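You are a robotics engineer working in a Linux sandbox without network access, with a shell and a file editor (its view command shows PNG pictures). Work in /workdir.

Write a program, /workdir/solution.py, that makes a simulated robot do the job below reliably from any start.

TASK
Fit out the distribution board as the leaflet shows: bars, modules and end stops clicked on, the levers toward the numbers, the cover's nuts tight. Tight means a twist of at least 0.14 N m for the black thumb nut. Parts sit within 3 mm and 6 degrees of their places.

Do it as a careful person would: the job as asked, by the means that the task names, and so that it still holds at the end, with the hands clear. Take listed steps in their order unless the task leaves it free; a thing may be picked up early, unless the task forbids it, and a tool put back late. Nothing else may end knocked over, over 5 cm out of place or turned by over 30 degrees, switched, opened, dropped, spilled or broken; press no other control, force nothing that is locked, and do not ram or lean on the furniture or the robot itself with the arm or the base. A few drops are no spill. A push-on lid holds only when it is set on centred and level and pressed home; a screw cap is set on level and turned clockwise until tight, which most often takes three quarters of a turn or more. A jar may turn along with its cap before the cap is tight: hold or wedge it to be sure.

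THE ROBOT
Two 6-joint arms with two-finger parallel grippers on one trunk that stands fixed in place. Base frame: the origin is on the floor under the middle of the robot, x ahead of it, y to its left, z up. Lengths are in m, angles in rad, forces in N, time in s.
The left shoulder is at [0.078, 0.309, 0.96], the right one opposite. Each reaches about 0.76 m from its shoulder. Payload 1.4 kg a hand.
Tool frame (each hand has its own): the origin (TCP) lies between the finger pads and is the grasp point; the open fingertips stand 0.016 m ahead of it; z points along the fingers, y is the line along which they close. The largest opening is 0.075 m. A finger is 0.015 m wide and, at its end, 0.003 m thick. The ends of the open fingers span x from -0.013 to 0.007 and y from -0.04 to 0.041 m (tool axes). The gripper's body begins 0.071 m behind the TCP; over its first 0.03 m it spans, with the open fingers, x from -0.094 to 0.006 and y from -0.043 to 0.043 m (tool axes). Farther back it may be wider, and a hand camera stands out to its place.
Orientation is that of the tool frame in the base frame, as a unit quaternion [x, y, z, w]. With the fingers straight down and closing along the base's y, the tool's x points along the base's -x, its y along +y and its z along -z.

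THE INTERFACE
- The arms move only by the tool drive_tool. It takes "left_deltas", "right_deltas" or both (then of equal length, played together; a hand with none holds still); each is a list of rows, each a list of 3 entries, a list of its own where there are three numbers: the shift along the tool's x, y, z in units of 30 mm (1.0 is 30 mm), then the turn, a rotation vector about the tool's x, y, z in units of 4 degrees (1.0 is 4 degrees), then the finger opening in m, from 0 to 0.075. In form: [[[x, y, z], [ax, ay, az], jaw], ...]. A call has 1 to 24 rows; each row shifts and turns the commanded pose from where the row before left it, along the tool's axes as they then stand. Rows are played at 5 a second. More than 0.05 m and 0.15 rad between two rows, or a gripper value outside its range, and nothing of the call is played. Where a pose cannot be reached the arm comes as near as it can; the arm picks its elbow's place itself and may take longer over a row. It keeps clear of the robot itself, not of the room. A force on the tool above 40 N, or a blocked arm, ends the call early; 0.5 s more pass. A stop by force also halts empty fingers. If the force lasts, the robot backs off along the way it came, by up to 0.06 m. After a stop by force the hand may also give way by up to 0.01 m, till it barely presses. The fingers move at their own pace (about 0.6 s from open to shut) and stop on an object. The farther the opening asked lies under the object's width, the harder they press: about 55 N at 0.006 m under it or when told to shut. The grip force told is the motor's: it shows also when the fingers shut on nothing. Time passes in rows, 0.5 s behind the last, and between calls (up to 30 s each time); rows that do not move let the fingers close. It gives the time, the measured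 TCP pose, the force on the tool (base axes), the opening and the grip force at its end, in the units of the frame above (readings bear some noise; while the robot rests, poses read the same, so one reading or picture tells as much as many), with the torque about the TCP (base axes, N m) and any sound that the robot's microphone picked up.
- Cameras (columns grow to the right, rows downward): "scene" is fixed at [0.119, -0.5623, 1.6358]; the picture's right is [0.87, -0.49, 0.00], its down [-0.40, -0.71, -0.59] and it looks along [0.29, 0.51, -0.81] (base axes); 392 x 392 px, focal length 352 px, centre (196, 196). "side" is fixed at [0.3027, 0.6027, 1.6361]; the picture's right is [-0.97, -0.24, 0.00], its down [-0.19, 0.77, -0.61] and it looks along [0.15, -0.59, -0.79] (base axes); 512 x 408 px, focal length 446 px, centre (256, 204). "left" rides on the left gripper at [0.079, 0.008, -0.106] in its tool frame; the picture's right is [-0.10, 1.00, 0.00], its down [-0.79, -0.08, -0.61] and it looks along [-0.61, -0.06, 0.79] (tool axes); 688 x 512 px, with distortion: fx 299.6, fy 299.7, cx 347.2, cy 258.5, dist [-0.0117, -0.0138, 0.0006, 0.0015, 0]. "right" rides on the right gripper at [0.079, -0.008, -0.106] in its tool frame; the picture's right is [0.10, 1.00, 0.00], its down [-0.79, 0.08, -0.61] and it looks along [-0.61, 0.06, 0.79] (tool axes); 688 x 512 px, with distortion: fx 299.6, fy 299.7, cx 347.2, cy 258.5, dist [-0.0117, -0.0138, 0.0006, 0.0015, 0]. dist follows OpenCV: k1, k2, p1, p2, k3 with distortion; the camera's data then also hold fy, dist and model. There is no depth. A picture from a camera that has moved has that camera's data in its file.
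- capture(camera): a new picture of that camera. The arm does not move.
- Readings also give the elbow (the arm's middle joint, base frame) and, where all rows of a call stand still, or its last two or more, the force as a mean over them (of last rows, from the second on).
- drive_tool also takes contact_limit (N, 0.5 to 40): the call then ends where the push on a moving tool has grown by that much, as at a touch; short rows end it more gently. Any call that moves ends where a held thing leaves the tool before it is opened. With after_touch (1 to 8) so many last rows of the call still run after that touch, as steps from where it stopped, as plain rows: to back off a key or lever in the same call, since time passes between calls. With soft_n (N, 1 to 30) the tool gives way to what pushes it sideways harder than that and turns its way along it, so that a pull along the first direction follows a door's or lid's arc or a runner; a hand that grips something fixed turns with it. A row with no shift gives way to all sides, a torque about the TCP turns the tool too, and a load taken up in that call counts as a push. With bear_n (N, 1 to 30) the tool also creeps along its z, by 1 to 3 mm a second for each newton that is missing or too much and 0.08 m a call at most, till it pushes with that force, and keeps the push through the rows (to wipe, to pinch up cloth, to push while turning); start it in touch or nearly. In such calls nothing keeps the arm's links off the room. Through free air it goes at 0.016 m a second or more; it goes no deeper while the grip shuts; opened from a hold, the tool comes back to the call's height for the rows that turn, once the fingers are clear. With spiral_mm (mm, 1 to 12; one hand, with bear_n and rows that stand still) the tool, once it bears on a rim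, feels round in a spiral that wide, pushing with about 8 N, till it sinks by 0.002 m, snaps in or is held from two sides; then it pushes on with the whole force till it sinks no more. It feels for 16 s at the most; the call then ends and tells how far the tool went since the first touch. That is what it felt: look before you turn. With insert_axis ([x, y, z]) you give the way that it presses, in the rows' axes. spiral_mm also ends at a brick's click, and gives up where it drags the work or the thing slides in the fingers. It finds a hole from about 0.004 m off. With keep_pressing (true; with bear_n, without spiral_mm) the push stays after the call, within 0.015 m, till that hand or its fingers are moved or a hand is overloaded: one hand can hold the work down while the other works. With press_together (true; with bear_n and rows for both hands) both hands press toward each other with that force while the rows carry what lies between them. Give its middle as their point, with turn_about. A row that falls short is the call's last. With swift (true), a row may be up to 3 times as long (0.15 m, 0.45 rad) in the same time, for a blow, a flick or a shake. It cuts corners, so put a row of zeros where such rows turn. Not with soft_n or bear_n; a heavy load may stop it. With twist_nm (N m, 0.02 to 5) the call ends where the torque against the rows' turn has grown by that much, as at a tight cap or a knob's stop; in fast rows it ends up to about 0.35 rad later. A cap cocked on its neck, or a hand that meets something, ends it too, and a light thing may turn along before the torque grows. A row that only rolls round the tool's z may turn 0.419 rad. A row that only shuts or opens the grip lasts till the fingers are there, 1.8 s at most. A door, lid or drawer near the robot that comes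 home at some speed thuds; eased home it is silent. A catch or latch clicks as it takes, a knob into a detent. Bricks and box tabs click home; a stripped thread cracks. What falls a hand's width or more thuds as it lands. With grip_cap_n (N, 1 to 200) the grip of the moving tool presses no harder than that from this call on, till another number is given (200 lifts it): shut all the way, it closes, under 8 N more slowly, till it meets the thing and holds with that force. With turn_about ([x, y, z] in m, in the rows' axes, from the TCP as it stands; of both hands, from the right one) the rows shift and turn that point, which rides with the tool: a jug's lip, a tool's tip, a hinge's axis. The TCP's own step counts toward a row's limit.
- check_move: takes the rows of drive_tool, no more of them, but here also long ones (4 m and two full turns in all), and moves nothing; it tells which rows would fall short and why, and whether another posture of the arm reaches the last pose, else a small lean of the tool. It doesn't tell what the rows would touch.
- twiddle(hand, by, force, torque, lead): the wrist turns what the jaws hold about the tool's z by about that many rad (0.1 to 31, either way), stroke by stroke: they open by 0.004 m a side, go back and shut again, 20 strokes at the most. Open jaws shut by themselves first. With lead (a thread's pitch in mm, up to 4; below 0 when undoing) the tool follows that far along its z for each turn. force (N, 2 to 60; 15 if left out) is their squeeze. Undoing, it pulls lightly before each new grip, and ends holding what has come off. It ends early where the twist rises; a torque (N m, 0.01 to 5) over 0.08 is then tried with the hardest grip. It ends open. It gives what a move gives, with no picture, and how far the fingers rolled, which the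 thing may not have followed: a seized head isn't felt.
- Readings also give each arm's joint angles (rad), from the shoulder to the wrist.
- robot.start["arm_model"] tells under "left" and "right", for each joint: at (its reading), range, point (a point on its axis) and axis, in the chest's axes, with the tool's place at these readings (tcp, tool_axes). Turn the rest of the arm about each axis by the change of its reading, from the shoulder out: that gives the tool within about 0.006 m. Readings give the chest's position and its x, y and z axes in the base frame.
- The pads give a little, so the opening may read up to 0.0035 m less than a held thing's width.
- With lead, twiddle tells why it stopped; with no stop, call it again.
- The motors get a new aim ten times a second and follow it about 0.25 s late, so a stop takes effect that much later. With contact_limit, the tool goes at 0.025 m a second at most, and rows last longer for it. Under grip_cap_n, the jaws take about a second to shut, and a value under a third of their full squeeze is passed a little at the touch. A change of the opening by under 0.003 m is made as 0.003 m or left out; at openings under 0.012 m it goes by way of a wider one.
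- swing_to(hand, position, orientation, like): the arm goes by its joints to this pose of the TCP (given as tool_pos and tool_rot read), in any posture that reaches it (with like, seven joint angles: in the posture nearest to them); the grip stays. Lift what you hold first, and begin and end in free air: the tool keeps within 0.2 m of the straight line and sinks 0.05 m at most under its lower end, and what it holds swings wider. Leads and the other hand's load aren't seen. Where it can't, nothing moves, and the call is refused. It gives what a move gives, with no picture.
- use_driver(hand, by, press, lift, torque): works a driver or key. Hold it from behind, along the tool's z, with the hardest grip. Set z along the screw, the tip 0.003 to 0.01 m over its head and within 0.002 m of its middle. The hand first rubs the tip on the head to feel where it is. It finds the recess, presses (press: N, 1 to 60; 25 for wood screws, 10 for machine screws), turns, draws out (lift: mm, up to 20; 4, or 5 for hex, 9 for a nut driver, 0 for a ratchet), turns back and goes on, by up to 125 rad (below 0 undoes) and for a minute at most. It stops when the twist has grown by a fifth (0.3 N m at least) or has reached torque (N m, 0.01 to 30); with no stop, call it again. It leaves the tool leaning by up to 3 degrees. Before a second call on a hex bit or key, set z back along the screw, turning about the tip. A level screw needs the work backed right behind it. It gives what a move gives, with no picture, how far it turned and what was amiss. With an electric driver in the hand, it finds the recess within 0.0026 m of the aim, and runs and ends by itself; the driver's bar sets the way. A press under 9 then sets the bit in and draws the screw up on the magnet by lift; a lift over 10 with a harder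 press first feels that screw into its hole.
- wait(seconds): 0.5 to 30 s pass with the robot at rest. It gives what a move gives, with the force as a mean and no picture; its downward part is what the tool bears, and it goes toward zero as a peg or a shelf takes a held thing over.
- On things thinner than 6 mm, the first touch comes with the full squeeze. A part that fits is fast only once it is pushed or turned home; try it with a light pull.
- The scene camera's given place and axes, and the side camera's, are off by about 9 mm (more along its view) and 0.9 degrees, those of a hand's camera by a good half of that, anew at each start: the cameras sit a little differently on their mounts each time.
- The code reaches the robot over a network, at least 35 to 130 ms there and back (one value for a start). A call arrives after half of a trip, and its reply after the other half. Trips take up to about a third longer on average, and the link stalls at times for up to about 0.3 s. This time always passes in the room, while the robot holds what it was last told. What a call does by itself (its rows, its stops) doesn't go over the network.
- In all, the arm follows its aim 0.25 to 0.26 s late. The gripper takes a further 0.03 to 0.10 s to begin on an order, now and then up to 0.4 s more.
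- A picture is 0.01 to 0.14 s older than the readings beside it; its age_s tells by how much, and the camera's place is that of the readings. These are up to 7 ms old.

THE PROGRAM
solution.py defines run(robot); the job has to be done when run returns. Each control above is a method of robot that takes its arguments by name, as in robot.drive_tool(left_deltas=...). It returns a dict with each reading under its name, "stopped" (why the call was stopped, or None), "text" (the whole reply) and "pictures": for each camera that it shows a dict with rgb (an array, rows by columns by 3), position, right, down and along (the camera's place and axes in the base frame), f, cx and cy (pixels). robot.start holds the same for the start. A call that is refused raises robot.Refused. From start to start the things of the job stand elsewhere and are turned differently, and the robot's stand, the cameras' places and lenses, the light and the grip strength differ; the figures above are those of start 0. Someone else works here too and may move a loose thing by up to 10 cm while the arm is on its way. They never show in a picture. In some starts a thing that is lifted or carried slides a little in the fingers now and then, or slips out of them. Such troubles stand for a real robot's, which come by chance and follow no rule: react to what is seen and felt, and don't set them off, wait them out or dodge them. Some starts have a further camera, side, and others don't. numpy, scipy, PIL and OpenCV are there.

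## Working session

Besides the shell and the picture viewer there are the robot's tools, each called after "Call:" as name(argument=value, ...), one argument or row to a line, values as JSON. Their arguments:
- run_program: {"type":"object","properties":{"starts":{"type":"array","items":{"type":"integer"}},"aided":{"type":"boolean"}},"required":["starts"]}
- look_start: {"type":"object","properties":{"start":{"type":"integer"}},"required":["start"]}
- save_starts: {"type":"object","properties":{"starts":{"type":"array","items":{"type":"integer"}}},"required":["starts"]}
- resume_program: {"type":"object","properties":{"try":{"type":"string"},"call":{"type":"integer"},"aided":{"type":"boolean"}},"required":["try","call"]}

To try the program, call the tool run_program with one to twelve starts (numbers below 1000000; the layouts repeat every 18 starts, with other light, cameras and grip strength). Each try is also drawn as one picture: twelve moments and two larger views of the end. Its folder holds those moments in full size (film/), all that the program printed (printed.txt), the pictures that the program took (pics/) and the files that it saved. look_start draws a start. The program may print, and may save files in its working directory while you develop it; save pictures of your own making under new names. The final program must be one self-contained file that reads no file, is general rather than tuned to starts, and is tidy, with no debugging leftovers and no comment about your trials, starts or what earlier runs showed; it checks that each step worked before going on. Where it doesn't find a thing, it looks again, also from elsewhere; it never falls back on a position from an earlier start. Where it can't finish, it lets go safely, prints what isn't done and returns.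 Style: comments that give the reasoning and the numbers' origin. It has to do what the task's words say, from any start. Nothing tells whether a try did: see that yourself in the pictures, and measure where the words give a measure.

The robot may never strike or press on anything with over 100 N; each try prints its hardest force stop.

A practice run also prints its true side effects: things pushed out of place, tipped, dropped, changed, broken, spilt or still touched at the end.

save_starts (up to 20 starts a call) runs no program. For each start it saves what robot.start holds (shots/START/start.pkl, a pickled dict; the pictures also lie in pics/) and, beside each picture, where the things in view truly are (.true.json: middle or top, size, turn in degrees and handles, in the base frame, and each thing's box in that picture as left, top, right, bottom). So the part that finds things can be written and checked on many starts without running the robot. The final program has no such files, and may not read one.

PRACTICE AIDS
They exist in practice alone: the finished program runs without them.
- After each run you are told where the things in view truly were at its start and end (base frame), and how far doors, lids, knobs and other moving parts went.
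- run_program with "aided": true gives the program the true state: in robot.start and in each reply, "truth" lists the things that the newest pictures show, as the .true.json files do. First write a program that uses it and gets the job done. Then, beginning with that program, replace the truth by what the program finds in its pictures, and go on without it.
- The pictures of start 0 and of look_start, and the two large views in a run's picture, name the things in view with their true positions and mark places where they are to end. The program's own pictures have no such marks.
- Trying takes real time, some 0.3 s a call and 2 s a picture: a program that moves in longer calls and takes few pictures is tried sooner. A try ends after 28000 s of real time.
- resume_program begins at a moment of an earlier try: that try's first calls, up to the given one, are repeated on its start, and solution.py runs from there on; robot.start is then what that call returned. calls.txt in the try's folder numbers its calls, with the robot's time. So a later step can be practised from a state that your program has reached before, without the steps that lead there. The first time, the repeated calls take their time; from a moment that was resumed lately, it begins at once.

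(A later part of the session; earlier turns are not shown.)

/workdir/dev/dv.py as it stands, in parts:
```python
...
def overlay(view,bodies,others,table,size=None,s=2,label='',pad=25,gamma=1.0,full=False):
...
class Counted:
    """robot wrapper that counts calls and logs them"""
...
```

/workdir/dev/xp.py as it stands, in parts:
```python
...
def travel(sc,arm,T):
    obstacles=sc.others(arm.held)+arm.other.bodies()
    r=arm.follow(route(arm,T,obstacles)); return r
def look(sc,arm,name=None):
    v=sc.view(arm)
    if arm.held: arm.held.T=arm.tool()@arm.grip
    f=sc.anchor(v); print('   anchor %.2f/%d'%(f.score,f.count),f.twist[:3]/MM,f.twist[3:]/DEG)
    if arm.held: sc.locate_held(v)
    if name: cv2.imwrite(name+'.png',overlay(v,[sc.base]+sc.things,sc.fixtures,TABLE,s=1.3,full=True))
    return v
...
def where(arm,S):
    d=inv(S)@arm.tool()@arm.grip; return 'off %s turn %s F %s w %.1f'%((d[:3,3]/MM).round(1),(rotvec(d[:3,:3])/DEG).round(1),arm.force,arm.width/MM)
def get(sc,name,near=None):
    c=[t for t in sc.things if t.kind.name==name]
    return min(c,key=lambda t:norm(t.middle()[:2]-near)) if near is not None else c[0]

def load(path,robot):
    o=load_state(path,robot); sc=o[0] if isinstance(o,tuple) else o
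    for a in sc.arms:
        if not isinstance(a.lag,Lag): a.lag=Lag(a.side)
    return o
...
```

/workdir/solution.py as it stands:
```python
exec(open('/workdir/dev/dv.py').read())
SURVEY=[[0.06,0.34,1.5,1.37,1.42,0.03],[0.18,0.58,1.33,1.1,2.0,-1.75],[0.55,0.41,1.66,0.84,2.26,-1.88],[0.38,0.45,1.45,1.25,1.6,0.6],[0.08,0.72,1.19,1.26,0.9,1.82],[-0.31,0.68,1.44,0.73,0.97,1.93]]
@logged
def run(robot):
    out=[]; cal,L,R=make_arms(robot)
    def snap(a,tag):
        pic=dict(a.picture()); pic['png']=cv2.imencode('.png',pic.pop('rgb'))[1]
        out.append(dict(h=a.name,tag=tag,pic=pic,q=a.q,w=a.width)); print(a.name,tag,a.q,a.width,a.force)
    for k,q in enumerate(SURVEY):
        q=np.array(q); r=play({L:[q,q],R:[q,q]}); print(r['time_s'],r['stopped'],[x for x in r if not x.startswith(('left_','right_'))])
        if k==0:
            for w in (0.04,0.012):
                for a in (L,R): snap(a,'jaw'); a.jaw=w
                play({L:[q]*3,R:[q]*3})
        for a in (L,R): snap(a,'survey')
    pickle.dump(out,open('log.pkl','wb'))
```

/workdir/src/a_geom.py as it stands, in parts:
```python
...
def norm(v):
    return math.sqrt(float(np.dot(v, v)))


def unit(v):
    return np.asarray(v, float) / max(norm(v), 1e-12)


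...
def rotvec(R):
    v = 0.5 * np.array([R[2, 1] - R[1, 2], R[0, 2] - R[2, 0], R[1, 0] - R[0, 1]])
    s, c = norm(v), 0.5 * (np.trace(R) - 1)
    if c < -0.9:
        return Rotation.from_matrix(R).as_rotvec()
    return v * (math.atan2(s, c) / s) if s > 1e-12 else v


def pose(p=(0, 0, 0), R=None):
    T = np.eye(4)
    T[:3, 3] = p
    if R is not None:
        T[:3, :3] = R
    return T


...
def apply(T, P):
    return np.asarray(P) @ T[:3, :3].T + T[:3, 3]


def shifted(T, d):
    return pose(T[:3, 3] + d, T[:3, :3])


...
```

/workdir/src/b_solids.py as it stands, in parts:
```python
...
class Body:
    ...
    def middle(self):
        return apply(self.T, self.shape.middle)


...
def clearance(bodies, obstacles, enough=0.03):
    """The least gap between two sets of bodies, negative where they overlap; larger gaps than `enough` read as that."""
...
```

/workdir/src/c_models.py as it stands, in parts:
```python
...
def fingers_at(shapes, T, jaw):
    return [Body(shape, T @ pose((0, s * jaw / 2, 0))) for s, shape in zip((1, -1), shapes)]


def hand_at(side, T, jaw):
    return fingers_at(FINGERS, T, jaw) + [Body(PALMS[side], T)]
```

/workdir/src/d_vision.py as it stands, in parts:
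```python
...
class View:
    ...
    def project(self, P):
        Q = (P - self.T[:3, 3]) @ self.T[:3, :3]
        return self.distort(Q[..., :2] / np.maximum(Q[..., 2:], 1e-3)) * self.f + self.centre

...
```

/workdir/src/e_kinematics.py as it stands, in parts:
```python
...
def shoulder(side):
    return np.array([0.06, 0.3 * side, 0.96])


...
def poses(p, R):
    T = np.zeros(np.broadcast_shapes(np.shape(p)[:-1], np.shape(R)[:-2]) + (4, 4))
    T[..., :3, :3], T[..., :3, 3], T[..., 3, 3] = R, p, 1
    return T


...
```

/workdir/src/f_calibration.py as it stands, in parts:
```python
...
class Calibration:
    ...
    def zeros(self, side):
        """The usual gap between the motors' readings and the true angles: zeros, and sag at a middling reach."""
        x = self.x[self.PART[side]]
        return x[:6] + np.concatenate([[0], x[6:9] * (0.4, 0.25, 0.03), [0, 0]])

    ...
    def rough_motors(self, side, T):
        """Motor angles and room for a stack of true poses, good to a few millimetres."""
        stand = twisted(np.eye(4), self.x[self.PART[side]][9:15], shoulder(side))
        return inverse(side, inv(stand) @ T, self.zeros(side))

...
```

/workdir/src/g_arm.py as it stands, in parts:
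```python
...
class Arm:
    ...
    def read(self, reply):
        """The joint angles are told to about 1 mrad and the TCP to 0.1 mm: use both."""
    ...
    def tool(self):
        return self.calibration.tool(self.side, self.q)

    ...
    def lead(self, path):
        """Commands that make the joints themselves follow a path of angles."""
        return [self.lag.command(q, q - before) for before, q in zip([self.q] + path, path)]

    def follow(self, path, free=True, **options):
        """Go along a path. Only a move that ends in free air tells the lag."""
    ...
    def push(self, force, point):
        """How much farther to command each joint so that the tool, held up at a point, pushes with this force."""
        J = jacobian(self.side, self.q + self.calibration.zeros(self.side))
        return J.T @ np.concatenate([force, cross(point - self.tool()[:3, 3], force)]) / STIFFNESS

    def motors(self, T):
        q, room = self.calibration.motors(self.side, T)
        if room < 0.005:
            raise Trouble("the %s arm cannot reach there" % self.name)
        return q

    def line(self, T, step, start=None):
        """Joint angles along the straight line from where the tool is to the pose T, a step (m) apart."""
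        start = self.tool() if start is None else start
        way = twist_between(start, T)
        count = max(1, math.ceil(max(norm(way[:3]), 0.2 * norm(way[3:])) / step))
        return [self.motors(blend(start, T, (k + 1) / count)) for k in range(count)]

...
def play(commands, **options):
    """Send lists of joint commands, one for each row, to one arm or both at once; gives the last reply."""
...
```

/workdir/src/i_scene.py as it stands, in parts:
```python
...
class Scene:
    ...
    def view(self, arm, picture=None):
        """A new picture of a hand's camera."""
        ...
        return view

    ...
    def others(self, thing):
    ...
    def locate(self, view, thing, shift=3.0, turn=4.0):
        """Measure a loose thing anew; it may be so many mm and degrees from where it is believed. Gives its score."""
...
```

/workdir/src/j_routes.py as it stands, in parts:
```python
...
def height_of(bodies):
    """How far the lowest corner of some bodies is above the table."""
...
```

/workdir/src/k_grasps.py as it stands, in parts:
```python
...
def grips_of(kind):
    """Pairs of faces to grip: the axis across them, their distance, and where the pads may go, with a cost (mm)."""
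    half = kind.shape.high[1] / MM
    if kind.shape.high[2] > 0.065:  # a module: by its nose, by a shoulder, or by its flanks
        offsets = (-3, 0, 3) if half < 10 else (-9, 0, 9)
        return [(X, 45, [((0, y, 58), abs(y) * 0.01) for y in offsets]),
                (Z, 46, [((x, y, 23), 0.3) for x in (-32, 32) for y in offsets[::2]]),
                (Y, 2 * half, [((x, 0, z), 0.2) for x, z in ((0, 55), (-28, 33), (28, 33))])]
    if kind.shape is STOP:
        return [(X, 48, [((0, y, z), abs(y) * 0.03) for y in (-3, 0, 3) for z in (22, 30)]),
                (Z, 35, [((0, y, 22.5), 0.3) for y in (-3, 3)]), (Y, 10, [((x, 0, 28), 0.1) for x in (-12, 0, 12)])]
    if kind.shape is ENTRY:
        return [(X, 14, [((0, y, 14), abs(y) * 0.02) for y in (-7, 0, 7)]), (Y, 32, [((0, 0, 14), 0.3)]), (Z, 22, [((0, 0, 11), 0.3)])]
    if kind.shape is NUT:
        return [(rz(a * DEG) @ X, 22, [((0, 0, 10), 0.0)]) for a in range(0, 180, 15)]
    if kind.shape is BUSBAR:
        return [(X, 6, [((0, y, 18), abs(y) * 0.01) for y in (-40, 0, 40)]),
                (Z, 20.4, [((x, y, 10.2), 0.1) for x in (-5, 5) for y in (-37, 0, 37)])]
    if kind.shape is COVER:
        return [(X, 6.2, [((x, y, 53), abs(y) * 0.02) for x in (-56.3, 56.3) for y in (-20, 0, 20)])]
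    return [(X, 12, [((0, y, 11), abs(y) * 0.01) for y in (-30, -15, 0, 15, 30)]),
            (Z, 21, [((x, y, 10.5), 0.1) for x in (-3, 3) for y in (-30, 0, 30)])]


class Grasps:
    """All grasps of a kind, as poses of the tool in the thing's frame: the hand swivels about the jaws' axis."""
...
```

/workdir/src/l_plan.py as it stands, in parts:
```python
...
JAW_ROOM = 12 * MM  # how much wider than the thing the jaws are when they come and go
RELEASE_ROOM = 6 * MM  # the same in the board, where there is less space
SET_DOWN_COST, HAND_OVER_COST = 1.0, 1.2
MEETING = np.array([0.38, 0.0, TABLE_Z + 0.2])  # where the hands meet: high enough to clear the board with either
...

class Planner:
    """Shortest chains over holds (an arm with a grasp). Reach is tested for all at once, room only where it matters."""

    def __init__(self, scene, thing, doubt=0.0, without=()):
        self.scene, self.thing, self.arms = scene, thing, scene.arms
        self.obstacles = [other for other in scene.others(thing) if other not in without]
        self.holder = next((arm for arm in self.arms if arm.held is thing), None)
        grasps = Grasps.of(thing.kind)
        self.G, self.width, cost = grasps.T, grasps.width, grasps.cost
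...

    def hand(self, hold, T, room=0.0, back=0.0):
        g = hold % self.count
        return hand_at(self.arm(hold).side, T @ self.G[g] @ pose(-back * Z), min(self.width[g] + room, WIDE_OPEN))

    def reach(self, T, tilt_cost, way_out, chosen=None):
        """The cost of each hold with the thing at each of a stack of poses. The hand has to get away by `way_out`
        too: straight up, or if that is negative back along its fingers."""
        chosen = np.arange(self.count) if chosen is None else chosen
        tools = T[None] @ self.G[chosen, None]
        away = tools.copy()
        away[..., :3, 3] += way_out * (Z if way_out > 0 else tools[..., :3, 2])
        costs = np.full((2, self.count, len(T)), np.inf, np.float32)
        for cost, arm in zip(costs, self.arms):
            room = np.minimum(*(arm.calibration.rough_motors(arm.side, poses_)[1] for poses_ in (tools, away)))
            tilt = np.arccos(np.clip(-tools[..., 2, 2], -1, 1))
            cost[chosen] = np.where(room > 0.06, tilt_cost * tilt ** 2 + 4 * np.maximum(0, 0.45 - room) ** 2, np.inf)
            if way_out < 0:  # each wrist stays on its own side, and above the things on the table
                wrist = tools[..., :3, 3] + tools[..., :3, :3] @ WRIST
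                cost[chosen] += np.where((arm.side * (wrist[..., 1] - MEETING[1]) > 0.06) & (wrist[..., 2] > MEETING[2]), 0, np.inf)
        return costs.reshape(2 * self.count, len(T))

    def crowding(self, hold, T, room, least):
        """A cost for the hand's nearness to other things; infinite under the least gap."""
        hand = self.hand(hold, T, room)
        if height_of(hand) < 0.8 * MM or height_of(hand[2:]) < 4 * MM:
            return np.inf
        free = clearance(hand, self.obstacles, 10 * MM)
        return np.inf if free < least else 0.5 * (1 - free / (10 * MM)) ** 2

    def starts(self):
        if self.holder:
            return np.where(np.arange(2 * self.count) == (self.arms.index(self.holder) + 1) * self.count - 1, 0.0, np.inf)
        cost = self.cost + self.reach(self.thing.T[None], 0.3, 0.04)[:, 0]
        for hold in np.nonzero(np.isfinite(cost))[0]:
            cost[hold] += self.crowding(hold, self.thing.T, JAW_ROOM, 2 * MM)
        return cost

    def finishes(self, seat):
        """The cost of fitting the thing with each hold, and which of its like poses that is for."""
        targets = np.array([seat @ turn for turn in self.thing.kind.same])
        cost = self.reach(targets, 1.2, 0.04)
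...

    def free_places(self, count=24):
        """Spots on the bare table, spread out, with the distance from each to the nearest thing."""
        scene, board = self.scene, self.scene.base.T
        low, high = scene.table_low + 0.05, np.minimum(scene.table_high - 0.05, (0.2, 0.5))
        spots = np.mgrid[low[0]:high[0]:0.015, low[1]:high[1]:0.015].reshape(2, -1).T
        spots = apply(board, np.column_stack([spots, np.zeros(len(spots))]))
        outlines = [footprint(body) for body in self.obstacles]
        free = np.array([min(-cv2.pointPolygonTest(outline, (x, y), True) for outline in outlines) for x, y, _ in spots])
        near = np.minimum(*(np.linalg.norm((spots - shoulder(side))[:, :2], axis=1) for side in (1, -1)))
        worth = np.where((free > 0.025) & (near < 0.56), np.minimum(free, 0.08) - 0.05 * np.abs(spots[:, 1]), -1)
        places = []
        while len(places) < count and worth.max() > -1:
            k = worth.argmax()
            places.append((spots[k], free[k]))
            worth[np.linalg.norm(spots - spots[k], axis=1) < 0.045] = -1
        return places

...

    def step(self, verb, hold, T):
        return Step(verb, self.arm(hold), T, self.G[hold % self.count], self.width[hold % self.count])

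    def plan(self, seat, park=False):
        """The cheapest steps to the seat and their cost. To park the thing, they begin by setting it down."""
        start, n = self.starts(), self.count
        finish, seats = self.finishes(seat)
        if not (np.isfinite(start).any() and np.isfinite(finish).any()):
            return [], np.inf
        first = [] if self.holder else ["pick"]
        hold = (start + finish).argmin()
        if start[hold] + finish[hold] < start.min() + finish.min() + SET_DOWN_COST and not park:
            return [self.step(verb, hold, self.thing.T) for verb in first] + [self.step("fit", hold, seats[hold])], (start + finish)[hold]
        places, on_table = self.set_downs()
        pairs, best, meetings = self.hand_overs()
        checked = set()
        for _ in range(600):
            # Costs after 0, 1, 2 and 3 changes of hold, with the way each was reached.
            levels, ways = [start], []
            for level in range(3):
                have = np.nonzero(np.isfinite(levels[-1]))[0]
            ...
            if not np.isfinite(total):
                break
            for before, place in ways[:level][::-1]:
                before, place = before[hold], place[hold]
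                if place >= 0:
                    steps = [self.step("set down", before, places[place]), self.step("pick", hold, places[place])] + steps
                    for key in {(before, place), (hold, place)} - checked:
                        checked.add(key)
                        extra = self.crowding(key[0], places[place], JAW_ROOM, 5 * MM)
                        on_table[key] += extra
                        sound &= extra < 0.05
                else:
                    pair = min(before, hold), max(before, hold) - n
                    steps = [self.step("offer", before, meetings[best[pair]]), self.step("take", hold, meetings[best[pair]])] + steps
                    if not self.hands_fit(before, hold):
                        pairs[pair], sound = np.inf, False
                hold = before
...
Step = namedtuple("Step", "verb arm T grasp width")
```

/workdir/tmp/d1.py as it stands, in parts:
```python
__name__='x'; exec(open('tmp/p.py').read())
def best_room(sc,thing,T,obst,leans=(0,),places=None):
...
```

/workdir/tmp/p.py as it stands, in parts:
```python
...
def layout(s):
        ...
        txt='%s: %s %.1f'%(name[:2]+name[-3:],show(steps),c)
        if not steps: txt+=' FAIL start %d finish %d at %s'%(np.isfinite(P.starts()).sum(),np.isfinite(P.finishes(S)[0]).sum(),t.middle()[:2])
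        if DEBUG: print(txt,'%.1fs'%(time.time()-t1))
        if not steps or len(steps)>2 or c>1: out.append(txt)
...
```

View /workdir/tmp/o.png

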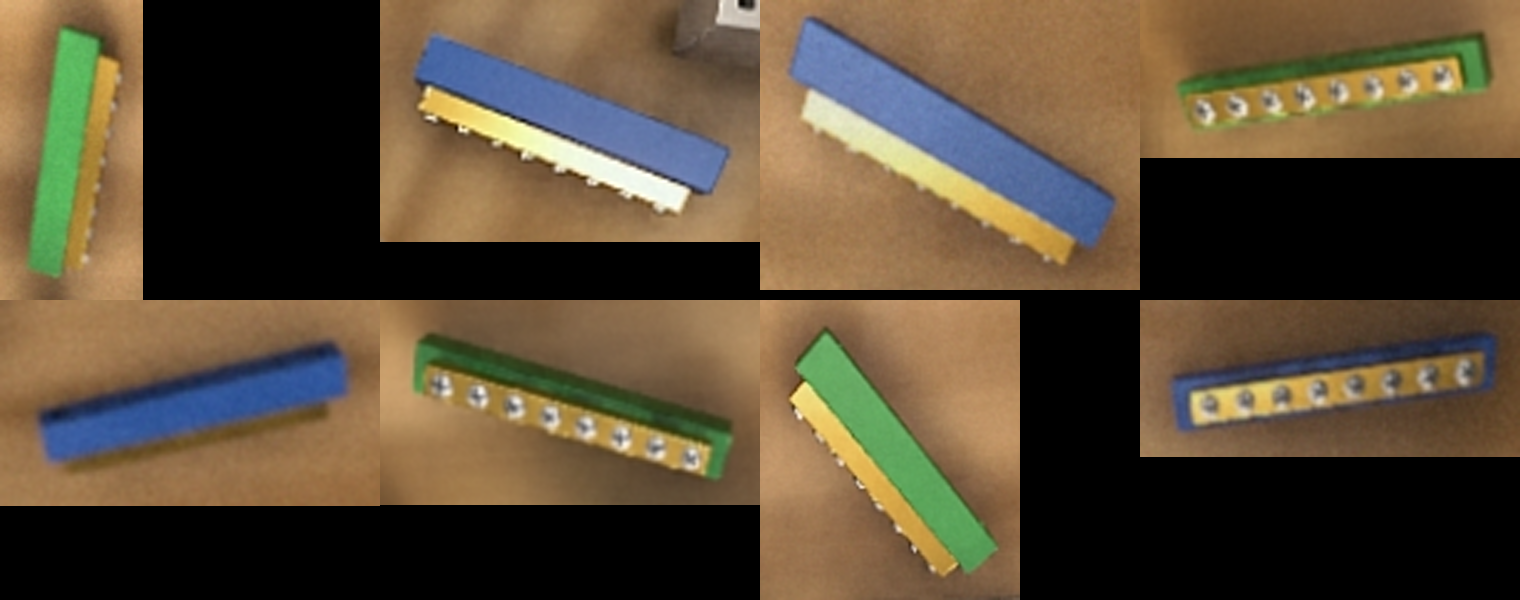

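```bash
cd /workdir && python - <<'EOF'
import re
p='src/k_grasps.py'; s=open(p).read()
s=s.replace("""        return [(X, 48, [((0, y, z), abs(y) * 0.03) for y in (-3, 0, 3) for z in (22, 30)]),
                (Z, 35, [((0, y, 22.5), 0.3) for y in (-3, 3)]), (Y, 10, [((x, 0, 28), 0.1) for x in (-12, 0, 12)])]""",
"""        return [(X, 48, [((0, y, z), y * y * 0.01) for y in (-5, -3, 0, 3, 5) for z in (22, 30)]),
                (Z, 35, [((0, y, 22.5), 0.2 + y * y * 0.01) for y in (-5, -3, 3, 5)]), (Y, 10, [((0, 0, 28), 0.1)])]""")
s=s.replace("""    return [(X, 12, [((0, y, 11), abs(y) * 0.01) for y in (-30, -15, 0, 15, 30)]),
            (Z, 21, [((x, y, 10.5), 0.1) for x in (-3, 3) for y in (-30, 0, 30)])]""",
"""    return [(X, 12, [((0, y, z), abs(y) * 0.01 + (z - 11) * 0.03) for y in (-24, -12, 0, 12, 24) for z in (11, 14)]),
            (Z, 21, [((x, y, 10.5), 0.1) for x in (-3, 3) for y in (-30, 0, 30)])]""")
s=s.replace("""[((x, y, 53), abs(y) * 0.02) for x in (-56.3, 56.3) for y in (-20, 0, 20)]""","""[((x, y, z), abs(y) * 0.02 + (z - 53) * 0.05) for x in (-56.3, 56.3) for y in (-15, 0, 15) for z in (53, 56)]""")
open(p,'w').write(s)
p='src/l_plan.py'; s=open(p).read()
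a=s.index("    def hand(self, hold"); b=s.index("    def free_places")
s=s[:a]+'''    def hand(self, hold, T, room=0.0, back=0.0):
        g = hold % self.count
        return hand_at(self.arm(hold).side, T @ self.G[g] @ pose(-back * Z), min(self.width[g] + room, WIDE_OPEN))

    def reach(self, T, tilt_cost, way_out, chosen=None, lean=0.0):
        """The cost of each hold with the thing at each of a stack of poses. The hand has to get away by `way_out`
        too: straight up, or if that is negative back along its fingers."""
        chosen = np.arange(self.count) if chosen is None else chosen
        tools = T[None] @ (self.G[chosen, None] @ leaning(lean))
        away = tools.copy()
        away[..., :3, 3] += way_out * (Z if way_out > 0 else tools[..., :3, 2])
        costs = np.full((2, self.count, len(T)), np.inf, np.float32)
        for cost, arm in zip(costs, self.arms):
            room = np.minimum(*(arm.calibration.rough_motors(arm.side, poses_)[1] for poses_ in (tools, away)))
            tilt = np.arccos(np.clip(-tools[..., 2, 2], -1, 1))
            cost[chosen] = np.where(room > 0.06, tilt_cost * tilt ** 2 + 4 * np.maximum(0, 0.45 - room) ** 2, np.inf)
            if way_out < 0:  # each wrist stays on its own side, and above the things on the table
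                wrist = tools[..., :3, 3] + tools[..., :3, :3] @ WRIST
                cost[chosen] += np.where((arm.side * (wrist[..., 1] - MEETING[1]) > 0.06) & (wrist[..., 2] > MEETING[2]), 0, np.inf)
        return costs.reshape(2 * self.count, len(T))

    def crowding(self, hand, least):
        """A cost for the hand's nearness to other things; infinite under the least gap."""
        if height_of(hand) < 0.8 * MM or height_of(hand[2:]) < 4 * MM:
            return np.inf
        free = clearance(hand, self.obstacles, 10 * MM)
        return np.inf if free < least else 0.5 * (1 - free / (10 * MM)) ** 2

    def starts(self):
        """The cost of taking the thing from where it lies with each hold, and how far the hand leans for that.

        The cover lies beyond the reach of an upright hand. Its thin rib lines up with leaning jaws as they shut.
        """
        if self.holder:
            return np.where(np.arange(2 * self.count) == (self.arms.index(self.holder) + 1) * self.count - 1, 0.0, np.inf), None
        thing, leans = self.thing, np.arange(-35, 36, 5) * DEG if self.thing.shape is COVER else np.zeros(1)
        cost = self.cost[:, None] + np.hstack([self.reach(thing.T[None], 0.3, 0.04, lean=lean) + abs(lean) for lean in leans])
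        for hold, k in zip(*np.nonzero(np.isfinite(cost))):
            g = hold % self.count
            hand = hand_at(self.arm(hold).side, thing.T @ self.G[g] @ leaning(leans[k]), self.width[g] + JAW_ROOM)
            cost[hold, k] += np.inf if leans[k] and clearance(hand, [thing], 2 * MM) < 1 * MM else self.crowding(hand, 2 * MM)
        return cost.min(1), leans[cost.argmin(1)]

    def finishes(self, seat):
        """The cost of fitting the thing with each hold, and which of its like poses that is for.

        The bars' holders are so far off that a bar may have to lean a little until it is pressed on.
        """
        leans = (0, 4, -4, 8, -8) if self.thing.kind.name.endswith(" bar") else (0,)
        targets = np.array([seat @ turn @ pose(R=ry(lean * DEG)) for turn in self.thing.kind.same for lean in leans])
        cost = self.reach(targets, 1.2, 0.04) + np.tile(np.square(leans) / 25, len(self.thing.kind.same))
        if self.thing.shape is NUT:  # the wrist can only turn it about the fingers' axis
            cost[np.tile(self.G[:, 2, 2] > -0.99, 2)] = np.inf
        cost[cost > cost.min(1, keepdims=True) + 1] = np.inf
        for hold, k in zip(*np.nonzero(np.isfinite(cost))):
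            # The jaws' pads give by a millimetre, so a finger that laps onto a neighbour's face would catch on it.
            least = (0.3 if hold % self.count == self.count - 1 and self.holder else 1.5) * MM
            cost[hold, k] += self.crowding(self.hand(hold, targets[k], -2 * MM), least) / 2
            if np.isfinite(cost[hold, k]):
                cost[hold, k] += self.crowding(self.hand(hold, targets[k], RELEASE_ROOM), least - 1 * MM) / 2
        return cost.min(1), targets[cost.argmin(1)]

'''+s[b:]
s=s.replace('''class Planner:''','''def leaning(angle):
    """A turn of the tool about its pads, toward one of the fingers."""
    return pose(PAD, rx(angle)) @ pose(-PAD)


class Planner:''')
s=s.replace('''    def step(self, verb, hold, T):
        return Step(verb, self.arm(hold), T, self.G[hold % self.count], self.width[hold % self.count])''','''    def step(self, verb, hold, T, lean=0.0):
        return Step(verb, self.arm(hold), T, self.G[hold % self.count] @ leaning(lean), self.width[hold % self.count])''')
s=s.replace("start, n = self.starts(), self.count","(start, leans), n = self.starts(), self.count")
s=s.replace("[self.step(verb, hold, self.thing.T) for verb in first]","[self.step(verb, hold, self.thing.T, leans[hold]) for verb in first]")
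s=s.replace("extra = self.crowding(key[0], places[place], JAW_ROOM, 5 * MM)","extra = self.crowding(self.hand(key[0], places[place], JAW_ROOM), 5 * MM)")
s=s.replace("RELEASE_ROOM = 6 * MM","RELEASE_ROOM = 5 * MM")
open(p,'w').write(s)
s=open('tmp/p.py').read().replace("np.isfinite(P.starts()).sum()","np.isfinite(P.starts()[0]).sum()")
s=s.replace("        if DEBUG: print(txt","        if not steps: txt+=' alone %d'%np.isfinite(Planner(sc,t,without=[x for x in sc.things if not x.fitted and x.kind.name!='cover']).starts()[0]).sum()\n        if DEBUG: print(txt")
open('tmp/p.py','w').write(s)
EOF
python tmp/p.py 0
```

```text
   plan iterations 5
blbar: piL10/21 ofL66/21 taR52/12 fiR40/12 3.0 4.3s
   plan iterations 0
grbar: piR20/21 ofR23/21 taL54/12 seL40/12 piR20/12 fiR20/12 3.1 4.8s
catry: piL10/14 fiL10/14 0.1 0.5s
catry: piR10/14 fiR10/14 0.3 0.5s
   plan iterations 1
match: piL40/45 seL50/45 piL10/45 fiL10/45 1.6 1.1s
leker:  inf FAIL start 0 finish 14 at [ 0.711 -0.27 ] alone 0 0.3s
   plan iterations 0
yeker: piL20/18 seL20/18 piR40/45 fiR40/45 2.3 1.0s
blker: piR40/45 fiR40/45 1.0 0.2s
blker: piR40/45 fiR40/45 1.1 0.2s
   plan iterations 0
reker: piL20/45 seL20/45 piR10/45 fiR10/45 1.9 0.9s
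   plan iterations 0
grker: piL30/45 seL30/45 piR10/45 fiR10/45 1.8 0.8s
reker: piR10/45 fiR10/45 0.6 0.4s
grker: piR10/45 fiR10/45 0.5 0.3s
blule: piR50/45 fiR40/45 1.1 0.5s
entop:  inf FAIL start 0 finish 46 at [0.695 0.202] alone 0 1.9s
   plan iterations 33
entop: piR40/35 seR40/35 piL0/35 ofL59/35 taR53/48 fiR10/48 4.5 2.4s
   plan iterations 1
bubar: piL0/20 ofL67/20 taR35/6 fiR20/6 2.2 1.5s
cover: piR32/6 fiR20/6 0.8 1.3s
   plan iterations 1
thnut: piR10/22 seR10/22 piL0/22 fiL0/22 1.4 1.4s
   plan iterations 0
thnut: piR30/22 seR30/22 piR0/22 fiR0/22 1.4 1.0s
0 25s blbar: piL10/21 ofL66/21 taR52/12 fiR40/12 3.0 | grbar: piR20/21 ofR23/21 taL54/12 seL40/12 piR20/12 fiR20/12 3.1 | match: piL40/45 seL50/45 piL10/45 fiL10/45 1.6 | leker:  inf FAIL start 0 finish 14 at [ 0.711 -0.27 ] alone 0 | yeker: piL20/18 seL20/18 piR40/45 fiR40/45 2.3 | blker: piR40/45 fiR40/45 1.1 | reker: piL20/45 seL20/45 piR10/45 fiR10/45 1.9 | grker: piL30/45 seL30/45 piR10/45 fiR10/45 1.8 | blule: piR50/45 fiR40/45 1.1 | entop:  inf FAIL start 0 finish 46 at [0.695 0.202] alone 0 | entop: piR40/35 seR40/35 piL0/35 ofL59/35 taR53/48 fiR10/48 4.5 | bubar: piL0/20 ofL67/20 taR35/6 fiR20/6 2.2 | thnut: piR10/22 seR10/22 piL0/22 fiL0/22 1.4 | thnut: piR30/22 seR30/22 piR0/22 fiR0/22 1.4
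```

```bash
cd /workdir && cat > tmp/d2.py <<'EOF'
__name__='x'; exec(open('tmp/p.py').read())
def best(sc,t,obst,yaw):
    g=Grasps.of(t.kind); res=(-9,0,0); free=(-9,0,0)
    for arm in sc.arms:
      for sg in (1,-1):
        tools=t.T@g.T; piv=tools[:,:3,3]+tools[:,:3,:3]@PAD; R=rz(sg*yaw*DEG)@tools[:,:3,:3]; tools=poses(piv-R@PAD,R)
        room=arm.calibration.rough_motors(arm.side,tools)[1]
        for i in np.argsort(-room):
            if room[i]<free[0] or room[i]<-1: break
            h=hand_at(arm.side,tools[i],g.width[i]+12*MM)
            if height_of(h)<0.8*MM or height_of(h[2:])<4*MM: continue
            e=(round(float(room[i]),2),round(np.degrees(np.arccos(-tools[i,2,2]))),round(g.width[i]/MM))
            res=max(res,e)
            if clearance(h,obst,5*MM)>2*MM: free=max(free,e)
    return res,free
for s in range(18):
    sc=layout(s)
    for t in sc.things:
        d=min(norm((t.middle()-shoulder(k))[:2]) for k in(1,-1))
        if d>0.55 and t.kind.name!='cover':
            fixed=[sc.base]+sc.fixtures+[x for x in sc.things if x.kind.name=='cover']
            a,b=best(sc,t,fixed,0)
            if b[0]<0.15: print(s,t.kind.name,t.middle()[:2],'d %.3f'%d,'up' if t.T[2,2]>.9 else 'lying',a,b,'yaw15',best(sc,t,fixed,15)[1],'yaw30',best(sc,t,fixed,30)[1],flush=True)
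EOF
python tmp/d2.py
```

```text
0 leakage breaker [ 0.711 -0.27 ] d 0.652 lying (-0.78, 10, 46) (-0.78, 10, 46) yaw15 (-0.49, 10, 46) yaw30 (-0.16, 40, 45)
0 end stop [0.695 0.202] d 0.643 lying (-0.44, 20, 48) (-0.44, 20, 48) yaw15 (-0.34, 40, 35) yaw30 (0.1, 40, 35)
0 end stop [ 0.7   -0.369] d 0.644 lying (0.11, 40, 35) (0.11, 40, 35) yaw15 (0.36, 40, 35) yaw30 (0.41, 40, 35)
1 main switch [0.773 0.197] d 0.721 lying (-9, 0, 0) (-9, 0, 0) yaw15 (-9, 0, 0) yaw30 (-9, 0, 0)
1 end stop [ 0.733 -0.351] d 0.675 lying (-0.74, 30, 48) (-9, 0, 0) yaw15 (-0.59, 40, 35) yaw30 (-0.24, 40, 48)
1 cable entry [0.714 0.117] d 0.679 up (-0.01, 50, 32) (-0.79, 40, 32) yaw15 (0.34, 50, 32) yaw30 (0.45, 50, 32)
2 leakage breaker [ 0.683 -0.337] d 0.624 lying (0.03, 40, 45) (0.03, 40, 45) yaw15 (0.85, 50, 45) yaw30 (1.0, 50, 45)
2 end stop [0.735 0.249] d 0.677 lying (-0.38, 40, 35) (-0.38, 40, 35) yaw15 (-0.33, 40, 35) yaw30 (-0.48, 40, 35)
3 blank module [ 0.788 -0.382] d 0.732 lying (-9, 0, 0) (-9, 0, 0) yaw15 (-9, 0, 0) yaw30 (-9, 0, 0)
3 main switch [0.753 0.111] d 0.719 lying (-9, 0, 0) (-9, 0, 0) yaw15 (-9, 0, 0) yaw30 (-9, 0, 0)
4 leakage breaker [ 0.609 -0.422] d 0.562 lying (-0.74, 10, 45) (-0.74, 10, 45) yaw15 (-0.3, 40, 45) yaw30 (0.75, 50, 45)
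6 main switch [0.669 0.295] d 0.609 lying (-0.64, 10, 46) (-0.64, 10, 46) yaw15 (-0.12, 40, 45) yaw30 (0.53, 40, 45)
6 leakage breaker [ 0.698 -0.225] d 0.643 lying (-9, 0, 0) (-9, 0, 0) yaw15 (-9, 0, 0) yaw30 (-9, 0, 0)
6 thumb nut [ 0.747 -0.316] d 0.687 up (-0.48, 30, 22) (-0.48, 30, 22) yaw15 (-0.48, 30, 22) yaw30 (-0.48, 30, 22)
7 main switch [0.688 0.2  ] d 0.636 lying (-0.74, 10, 46) (-0.74, 10, 46) yaw15 (-0.28, 10, 46) yaw30 (-0.56, 10, 46)
7 end stop [ 0.68  -0.263] d 0.621 lying (-0.09, 30, 48) (-0.09, 30, 48) yaw15 (-0.01, 30, 48) yaw30 (0.05, 40, 35)
8 main switch [0.625 0.363] d 0.568 lying (-0.04, 10, 46) (-0.04, 10, 46) yaw15 (0.24, 10, 46) yaw30 (0.0, 10, 46)
8 leakage breaker [ 0.709 -0.208] d 0.655 lying (-0.91, 10, 46) (-0.91, 10, 46) yaw15 (-0.48, 10, 46) yaw30 (-0.66, 10, 46)
8 thumb nut [0.742 0.232] d 0.685 up (-0.57, 40, 22) (-0.57, 40, 22) yaw15 (-0.57, 40, 22) yaw30 (-0.57, 40, 22)
9 blue bar [0.642 0.274] d 0.583 lying (-9, 0, 0) (-9, 0, 0) yaw15 (0.01, 30, 21) yaw30 (0.17, 30, 21)
9 blank module [ 0.643 -0.232] d 0.587 lying (-0.85, 10, 46) (-0.85, 10, 46) yaw15 (0.11, 50, 45) yaw30 (0.81, 50, 45)
10 leakage breaker [ 0.656 -0.309] d 0.596 lying (-0.8, 10, 46) (-0.8, 10, 46) yaw15 (-0.5, 10, 46) yaw30 (-0.21, 10, 46)
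10 end stop [ 0.743 -0.323] d 0.683 lying (-0.68, 30, 48) (-0.68, 30, 48) yaw15 (-0.76, 30, 48) yaw30 (-0.92, 20, 48)
11 end stop [ 0.685 -0.213] d 0.631 lying (0.14, 40, 35) (-0.46, 30, 48) yaw15 (-0.23, 20, 48) yaw30 (-0.28, 30, 35)
13 main switch [0.723 0.192] d 0.672 lying (-9, 0, 0) (-9, 0, 0) yaw15 (-9, 0, 0) yaw30 (-9, 0, 0)
13 end stop [ 0.715 -0.229] d 0.659 lying (-0.4, 40, 35) (-9, 0, 0) yaw15 (-0.28, 30, 48) yaw30 (-0.56, 20, 48)
14 leakage breaker [ 0.666 -0.351] d 0.609 lying (-9, 0, 0) (-9, 0, 0) yaw15 (-0.82, 10, 46) yaw30 (-0.29, 10, 46)
15 main switch [0.698 0.257] d 0.639 lying (-0.93, 10, 46) (-0.96, 10, 46) yaw15 (-0.48, 10, 46) yaw30 (-0.45, 10, 46)
15 end stop [ 0.725 -0.316] d 0.665 lying (-0.56, 40, 35) (-0.56, 40, 35) yaw15 (-0.21, 40, 35) yaw30 (-0.08, 40, 35)
16 end stop [ 0.698 -0.206] d 0.644 lying (0.14, 40, 35) (0.14, 40, 35) yaw15 (0.35, 40, 35) yaw30 (0.36, 40, 35)
17 main switch [0.737 0.287] d 0.677 lying (-9, 0, 0) (-9, 0, 0) yaw15 (-0.77, 10, 46) yaw30 (-0.89, 10, 46)
17 leakage breaker [ 0.742 -0.312] d 0.682 lying (-9, 0, 0) (-9, 0, 0) yaw15 (-0.82, 40, 45) yaw30 (-0.2, 50, 45)
```

```bash
cd /workdir && cat >> dev/xp.py <<'EOF'
def fix_arms(sc):
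    for a in sc.arms:
        if not hasattr(a,'holding'): a.holding=0.0
def drag_pose(sc,arm,thing,point,shift):
    best=(-9,None); obst=sc.others(thing)
    out=unit((point-shoulder(arm.side))*(1,1,0)); az=math.atan2(out[1],out[0])
    for tilt in range(20,70,5):
      for roll in (0,45,-45,90,-90):
        for d in (-20,0,20):
            R=rz(az+d*DEG)@ry(-tilt*DEG)@rz(roll*DEG+math.pi)@DOWN
            C=np.vstack([apply(b.T,b.shape.corners) for b in fingers_at(FINGERS,pose(R=R),0)]); C=C[C@R[:,2]>0.016]; low=C[C[:,2]<C[:,2].min()+1e-4].mean(0)
            T=pose(point-low,R); room=min(arm.calibration.rough_motors(arm.side,shifted(T,v))[1] for v in (0*Z,shift,0.03*Z))
            if room<0.05: continue
            g=min(min(height_of(h[2:]),clearance(h,obst,0.015)) for h in (hand_at(arm.side,shifted(T,s*shift),0) for s in(0,.5,1)))
            sc_=min(room,0.5)+g*30-0.002*tilt
            if g>3*MM and sc_>best[0]: best=(sc_,T,tilt,roll,d,room,g)
    print('drag pose',best[2:]); return best[1]
EOF
cat dev/head.txt > solution.py; cat >> solution.py <<'EOF'
lib.DEBUG=1
@logged
def run(robot):
    robot=Counted(robot); sc=load('/workdir/runs/013_start0/survey.state',robot); fix_arms(sc); L,R=sc.arms
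    for t in sc.things: print(t.kind.name,t.middle())
    for arm,t,shift,N in ((L,get(sc,'end stop',(0.69,0.2)),np.array([-0.06,0.05,0]),5),(R,get(sc,'leakage breaker'),np.array([-0.03,0,0]),8)):
        top=apply(t.T,t.shape.corners)[:,2].max(); p=t.middle(); p[2]=top
        T=drag_pose(sc,arm,t,p,shift); arm.jaw=0.0
        travel(sc,arm,shifted(T,0.03*Z)); v=look(sc,arm,arm.name+'0'); sc.locate(v,t); m0=t.middle(); h0=t.T.copy()
        p2=t.middle(); p2[2]=top; T=shifted(T,p2-p); p=p2
        path=arm.line(T,8*MM); arm.follow(path,free=False); print('down',(arm.tool()[:3,3]-T[:3,3])/MM)
        off=arm.push(-N*Z,p); q=arm.motors(T)
        r=play({arm:[q+off*s for s in(.3,.6,1,1,1)]}); print('pressed',(arm.tool()[:3,3]-T[:3,3])/MM,r.get(arm.name+'_mean force'))
        off=arm.push(-N*Z+0.4*N*unit(shift),p)
        path=arm.line(shifted(T,shift),6*MM,T)
        r=play({arm:[c+off for c in arm.lead(path)]}); print('dragged',(arm.tool()[:3,3]-T[:3,3])/MM,rotvec(arm.tool()[:3,:3]@T[:3,:3].T)/DEG,arm.force)
        look(sc,arm,arm.name+'1')
        d=(arm.tool()[:3,3]-T[:3,3])*(1,1,0)
        q=arm.q.copy(); play({arm:[q+off*s for s in(.6,.3,0)]})
        arm.follow(arm.line(shifted(arm.tool(),0.03*Z),8*MM))
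        t.T=shifted(t.T,d); v=look(sc,arm); sc.locate(v,t,10,15); print('moved',(t.middle()-m0)/MM,rotvec(t.T[:3,:3]@h0[:3,:3].T)/DEG)
        cv2.imwrite(arm.name+'2.png',overlay(v,[sc.base]+sc.things,sc.fixtures,TABLE,s=1.3,full=True))
    # side views of the left hand
    L.jaw=0.03; R.jaw=0.075
    TL=pose((0.42,0.03,0.92),rz(90*DEG)@DOWN) 
    for k,(yaw,zz) in enumerate(((180,0.9),(90,0.9))):
        TL=pose((0.42,0.06,zz),rz(yaw*DEG)@DOWN)
        TR=pose((0.42,-0.1,0.93),rz(90*DEG)@ry(-110*DEG)@rz(math.pi)@DOWN)
        try:
            travel(sc,L,TL); travel(sc,R,TR); v=sc.view(R); h=hand_at(1,L.tool(),L.width)
            im=np.ascontiguousarray(v.rgb[...,::-1]); im=cv2.resize(im,None,fx=2,fy=2,interpolation=cv2.INTER_CUBIC)
            for b in h:
                for u in v.project(apply(b.T,b.shape.points)): cv2.circle(im,tuple(((u+.5)*2).astype(int).tolist()),1,(255,0,255),-1)
            cv2.imwrite('hand%d.png'%k,im[::-1,::-1])
        except Trouble as e: print(e)
EOF
```

```text
(no output)
```

Call:
resume_program(
  try="013_start0",
  call=27,
)

```text
start 0: the program ran to its end; ended at 83 s after 18 calls; force stops 0; side effects: none; picture: runs/027_start0/film.png
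truly, at the start (base frame, m): black cable entry middle [0.532, 0.367, 0.751], turned 145.0 degrees; black cable entry middle [0.541, -0.219, 0.751], turned 108.0 degrees; copper busbar middle [0.313, 0.073, 0.743], turned 101.0 degrees; board cover middle [0.676, -0.035, 0.771], turned -90.0 degrees; wide red main switch middle [0.365, 0.316, 0.758], turned -139.0 degrees; wide black leakage breaker middle [0.715, -0.26, 0.758], turned -85.0 degrees; yellow band breaker middle [0.575, 0.161, 0.778], turned -102.0 degrees; blue band breaker middle [0.343, 0.208, 0.778], turned -68.0 degrees; blue band breaker middle [0.594, -0.281, 0.778], turned -103.0 degrees; red band breaker middle [0.461, -0.242, 0.778], turned -87.0 degrees; green band breaker middle [0.472, 0.216, 0.778], turned -72.0 degrees; red band breaker middle [0.443, 0.141, 0.778], turned -90.0 degrees; green band breaker middle [0.424, -0.332, 0.778], turned -103.0 degrees; plain blank module middle [0.581, -0.366, 0.749], turned 35.0 degrees; grey end stop middle [0.691, 0.212, 0.745], turned -42.0 degrees; black thumb nut middle [0.381, 0.091, 0.747], turned 96.0 degrees
truly, at the end (base frame, m): black cable entry middle [0.532, 0.367, 0.751], turned 145.0 degrees; black cable entry middle [0.541, -0.219, 0.751], turned 108.0 degrees; copper busbar middle [0.313, 0.073, 0.743], turned 101.0 degrees; board cover middle [0.676, -0.035, 0.771], turned -90.0 degrees; wide red main switch middle [0.365, 0.316, 0.758], turned -139.0 degrees; wide black leakage breaker middle [0.685, -0.263, 0.758], turned -86.0 degrees; yellow band breaker middle [0.575, 0.161, 0.778], turned -102.0 degrees; blue band breaker middle [0.343, 0.208, 0.778], turned -68.0 degrees; blue band breaker middle [0.594, -0.281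, 0.778], turned -103.0 degrees; red band breaker middle [0.461, -0.242, 0.778], turned -87.0 degrees; green band breaker middle [0.472, 0.216, 0.778], turned -72.0 degrees; red band breaker middle [0.443, 0.141, 0.778], turned -90.0 degrees; green band breaker middle [0.424, -0.332, 0.778], turned -103.0 degrees; plain blank module middle [0.581, -0.366, 0.749], turned 35.0 degrees; grey end stop middle [0.638, 0.25, 0.745], turned -40.0 degrees; black thumb nut middle [0.381, 0.091, 0.747], turned 96.0 degrees
```

```bash
cd /workdir && d=$(ls -d runs/* | tail -1); echo $d; cat $d/log.txt
```

```text
runs/027_start0
cover [ 0.676 -0.045  0.77 ]
blue breaker [0.348 0.203 0.778]
blue breaker [ 0.589 -0.29   0.778]
green breaker [ 0.419 -0.337  0.778]
red breaker [ 0.457 -0.248  0.778]
yellow breaker [0.579 0.153 0.778]
red breaker [0.446 0.134 0.778]
green breaker [0.476 0.209 0.778]
busbar [0.315 0.069 0.743]
green bar [ 0.355 -0.228  0.746]
blue bar [0.534 0.263 0.746]
blank module [ 0.575 -0.374  0.749]
main switch [0.371 0.312 0.758]
leakage breaker [ 0.711 -0.271  0.758]
end stop [0.696 0.202 0.745]
cable entry [0.539 0.359 0.751]
end stop [ 0.7   -0.37   0.745]
cable entry [ 0.537 -0.226  0.751]
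thumb nut [0.383 0.086 0.747]
thumb nut [ 0.619 -0.226  0.747]
drag pose (35, -90, 0, np.float64(0.5238133057410397), 0.015)
   anchor 0.00/0 [0. 0. 0.] [0. 0. 0.]
   locate end stop edges 0.97/103 colours 0.85 shown 1.00 [-2.001 -2.311 -2.524] [0.007 0.227 0.097]
down [0.117 2.59  0.194]
pressed [-1.801  3.682 -2.669] [6.51, 0.23, 5.41]
dragged [-61.015  47.563  -2.364] [-0.242  0.338 -0.271] [ 7.4 -1.8  1.9]
   anchor 0.00/0 [0. 0. 0.] [0. 0. 0.]
   anchor 0.00/0 [0. 0. 0.] [0. 0. 0.]
   locate end stop edges 0.94/123 colours 0.82 shown 0.99 [ 8.378 -7.163 -0.084] [-0.043 -0.032  2.78 ]
moved [-52.79   40.527  -0.   ] [-0.   -0.    2.78]
drag pose (45, -90, -20, np.float64(0.6780695075517619), 0.006113559007644653)
   anchor 0.00/4 [0. 0. 0.] [0. 0. 0.]
   locate leakage breaker edges 0.54/305 colours 0.76 shown 1.00 [-2.375  2.744 -4.849] [0.001 0.497 0.076]
down [ 0.044 -0.431  0.179]
pressed [-1.174  0.487 -3.702] [1.01, 0.32, 7.75]
dragged [-34.103  -1.366  -4.165] [-0.079  0.625  0.033] [9.3 0.6 6.4]
   anchor 0.61/23 [-2.051  1.582  0.938] [ 0.09   0.056 -0.095]
   anchor 0.61/79 [-0.932  3.119  2.178] [ 0.248  0.158 -0.063]
   locate leakage breaker edges 0.51/335 colours 0.67 shown 0.93 [ 4.808 -5.172  1.206] [-0.064 -0.255 -0.422]
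moved [-29.429  -6.057   0.   ] [-0.   -0.   -0.44]
the left arm cannot reach there
the left arm cannot reach there
wall 27 cpu 2
```

View /workdir/runs/027_start0/right2.png

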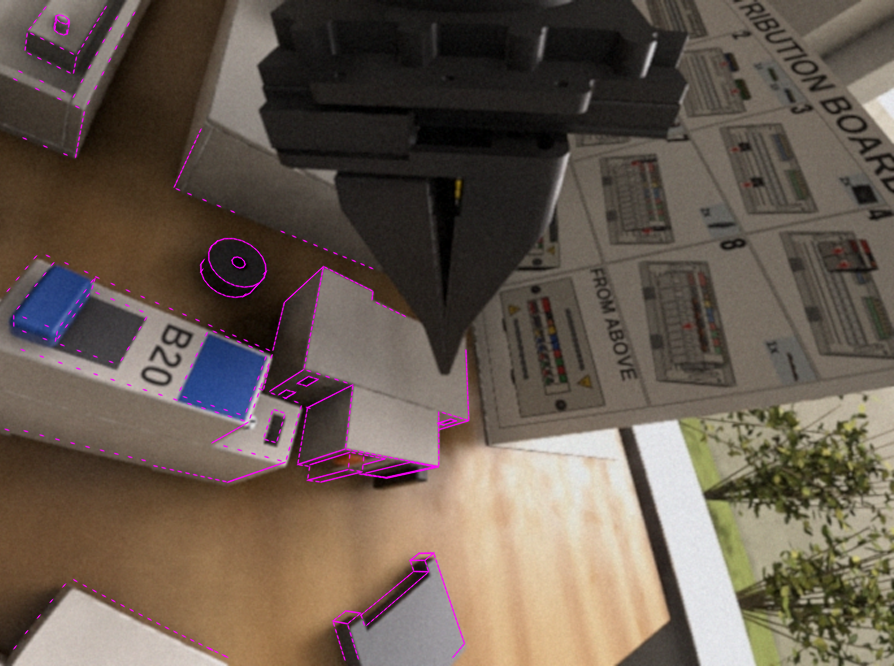

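```bash
cd /workdir && cat dev/head.txt > solution.py; cat >> solution.py <<'EOF'
lib.DEBUG=1
@logged
def run(robot):
    robot=Counted(robot); sc=load('/workdir/runs/013_start0/survey.state',robot); fix_arms(sc); L,R=sc.arms
    L.jaw=0.03; R.jaw=0.075; ims=[]
    for k,yaw in enumerate((0,-90)):
        TL=pose((0.38,0.1,0.88),rz(yaw*DEG)@DOWN)
        TR=pose((0.36,-0.02,0.88),rz(90*DEG)@ry(-105*DEG)@DOWN) if 0 else None
        for tilt in (110,105,100,90,80):
          for az in (90,80,70,60):
            T=pose((0.38,0.1,0.85),rz(az*DEG)@ry(-tilt*DEG)@DOWN)@pose((0,0,-0.1))
            if TR is None and R.calibration.motors(-1,T)[1]>0.05: TR=T; print(tilt,az)
        try:
            travel(sc,L,TL); travel(sc,R,TR); v=sc.view(R); h=hand_at(1,L.tool(),L.width)
            im=np.ascontiguousarray(v.rgb[...,::-1]); im=(255*(im/255.)**0.6).astype('u1'); im=cv2.resize(im,None,fx=2,fy=2,interpolation=cv2.INTER_CUBIC)
            for b in h:
                for u in v.project(apply(b.T,b.shape.points)): cv2.circle(im,tuple(((u+.5)*2).astype(int).tolist()),1,(255,0,255),-1)
            cv2.imwrite('hand%d.png'%k,im[::-1,::-1])
        except Trouble as e: print(e)
EOF
```

```text
(no output)
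```

Call:
resume_program(
  try="013_start0",
  call=27,
)

```text
start 0: the program ran to its end; ended at 69 s after 6 calls; force stops 0; side effects: none; picture: runs/028_start0/film.png
truly, at the start (base frame, m): black cable entry middle [0.532, 0.367, 0.751], turned 145.0 degrees; black cable entry middle [0.541, -0.219, 0.751], turned 108.0 degrees; copper busbar middle [0.313, 0.073, 0.743], turned 101.0 degrees; board cover middle [0.676, -0.035, 0.771], turned -90.0 degrees; wide red main switch middle [0.365, 0.316, 0.758], turned -139.0 degrees; wide black leakage breaker middle [0.715, -0.26, 0.758], turned -85.0 degrees; yellow band breaker middle [0.575, 0.161, 0.778], turned -102.0 degrees; blue band breaker middle [0.343, 0.208, 0.778], turned -68.0 degrees; blue band breaker middle [0.594, -0.281, 0.778], turned -103.0 degrees; red band breaker middle [0.461, -0.242, 0.778], turned -87.0 degrees; green band breaker middle [0.472, 0.216, 0.778], turned -72.0 degrees; red band breaker middle [0.443, 0.141, 0.778], turned -90.0 degrees; green band breaker middle [0.424, -0.332, 0.778], turned -103.0 degrees; plain blank module middle [0.581, -0.366, 0.749], turned 35.0 degrees; grey end stop middle [0.691, 0.212, 0.745], turned -42.0 degrees; black thumb nut middle [0.381, 0.091, 0.747], turned 96.0 degrees
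truly, at the end (base frame, m): black cable entry middle [0.541, -0.219, 0.751], turned 108.0 degrees; copper busbar middle [0.313, 0.073, 0.743], turned 101.0 degrees; board cover middle [0.676, -0.035, 0.771], turned -90.0 degrees; wide red main switch middle [0.365, 0.316, 0.758], turned -139.0 degrees; wide black leakage breaker middle [0.715, -0.26, 0.758], turned -85.0 degrees; yellow band breaker middle [0.575, 0.161, 0.778], turned -102.0 degrees; blue band breaker middle [0.343, 0.208, 0.778], turned -68.0 degrees; blue band breaker middle [0.594, -0.281, 0.778], turned -103.0 degrees; red band breaker middle [0.461, -0.242, 0.778], turned -87.0 degrees; green band breaker middle [0.472, 0.216, 0.778], turned -72.0 degrees; red band breaker middle [0.443, 0.141, 0.778], turned -90.0 degrees; green band breaker middle [0.424, -0.332, 0.778], turned -103.0 degrees; plain blank module middle [0.581, -0.366, 0.749], turned 35.0 degrees; grey end stop middle [0.691, 0.212, 0.745], turned -42.0 degrees; black thumb nut middle [0.381, 0.091, 0.747], turned 96.0 degrees; grey end stop middle [0.705, -0.36, 0.745], turned -69.0 degrees
```

```bash
cd /workdir && d=$(ls -d runs/* | tail -1); echo $d; cat $d/log.txt
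```

```text
runs/028_start0
80 90
80 90
wall 12 cpu 1
```

```bash
cd /workdir && python -c "
import cv2,numpy as np
a=cv2.imread('runs/028_start0/hand0.png');b=cv2.imread('runs/028_start0/hand1.png')
cv2.imwrite('tmp/o.png',cv2.resize(np.hstack([a,b]),None,fx=.7,fy=.7,interpolation=cv2.INTER_AREA))"
```

```text
(no output)
```

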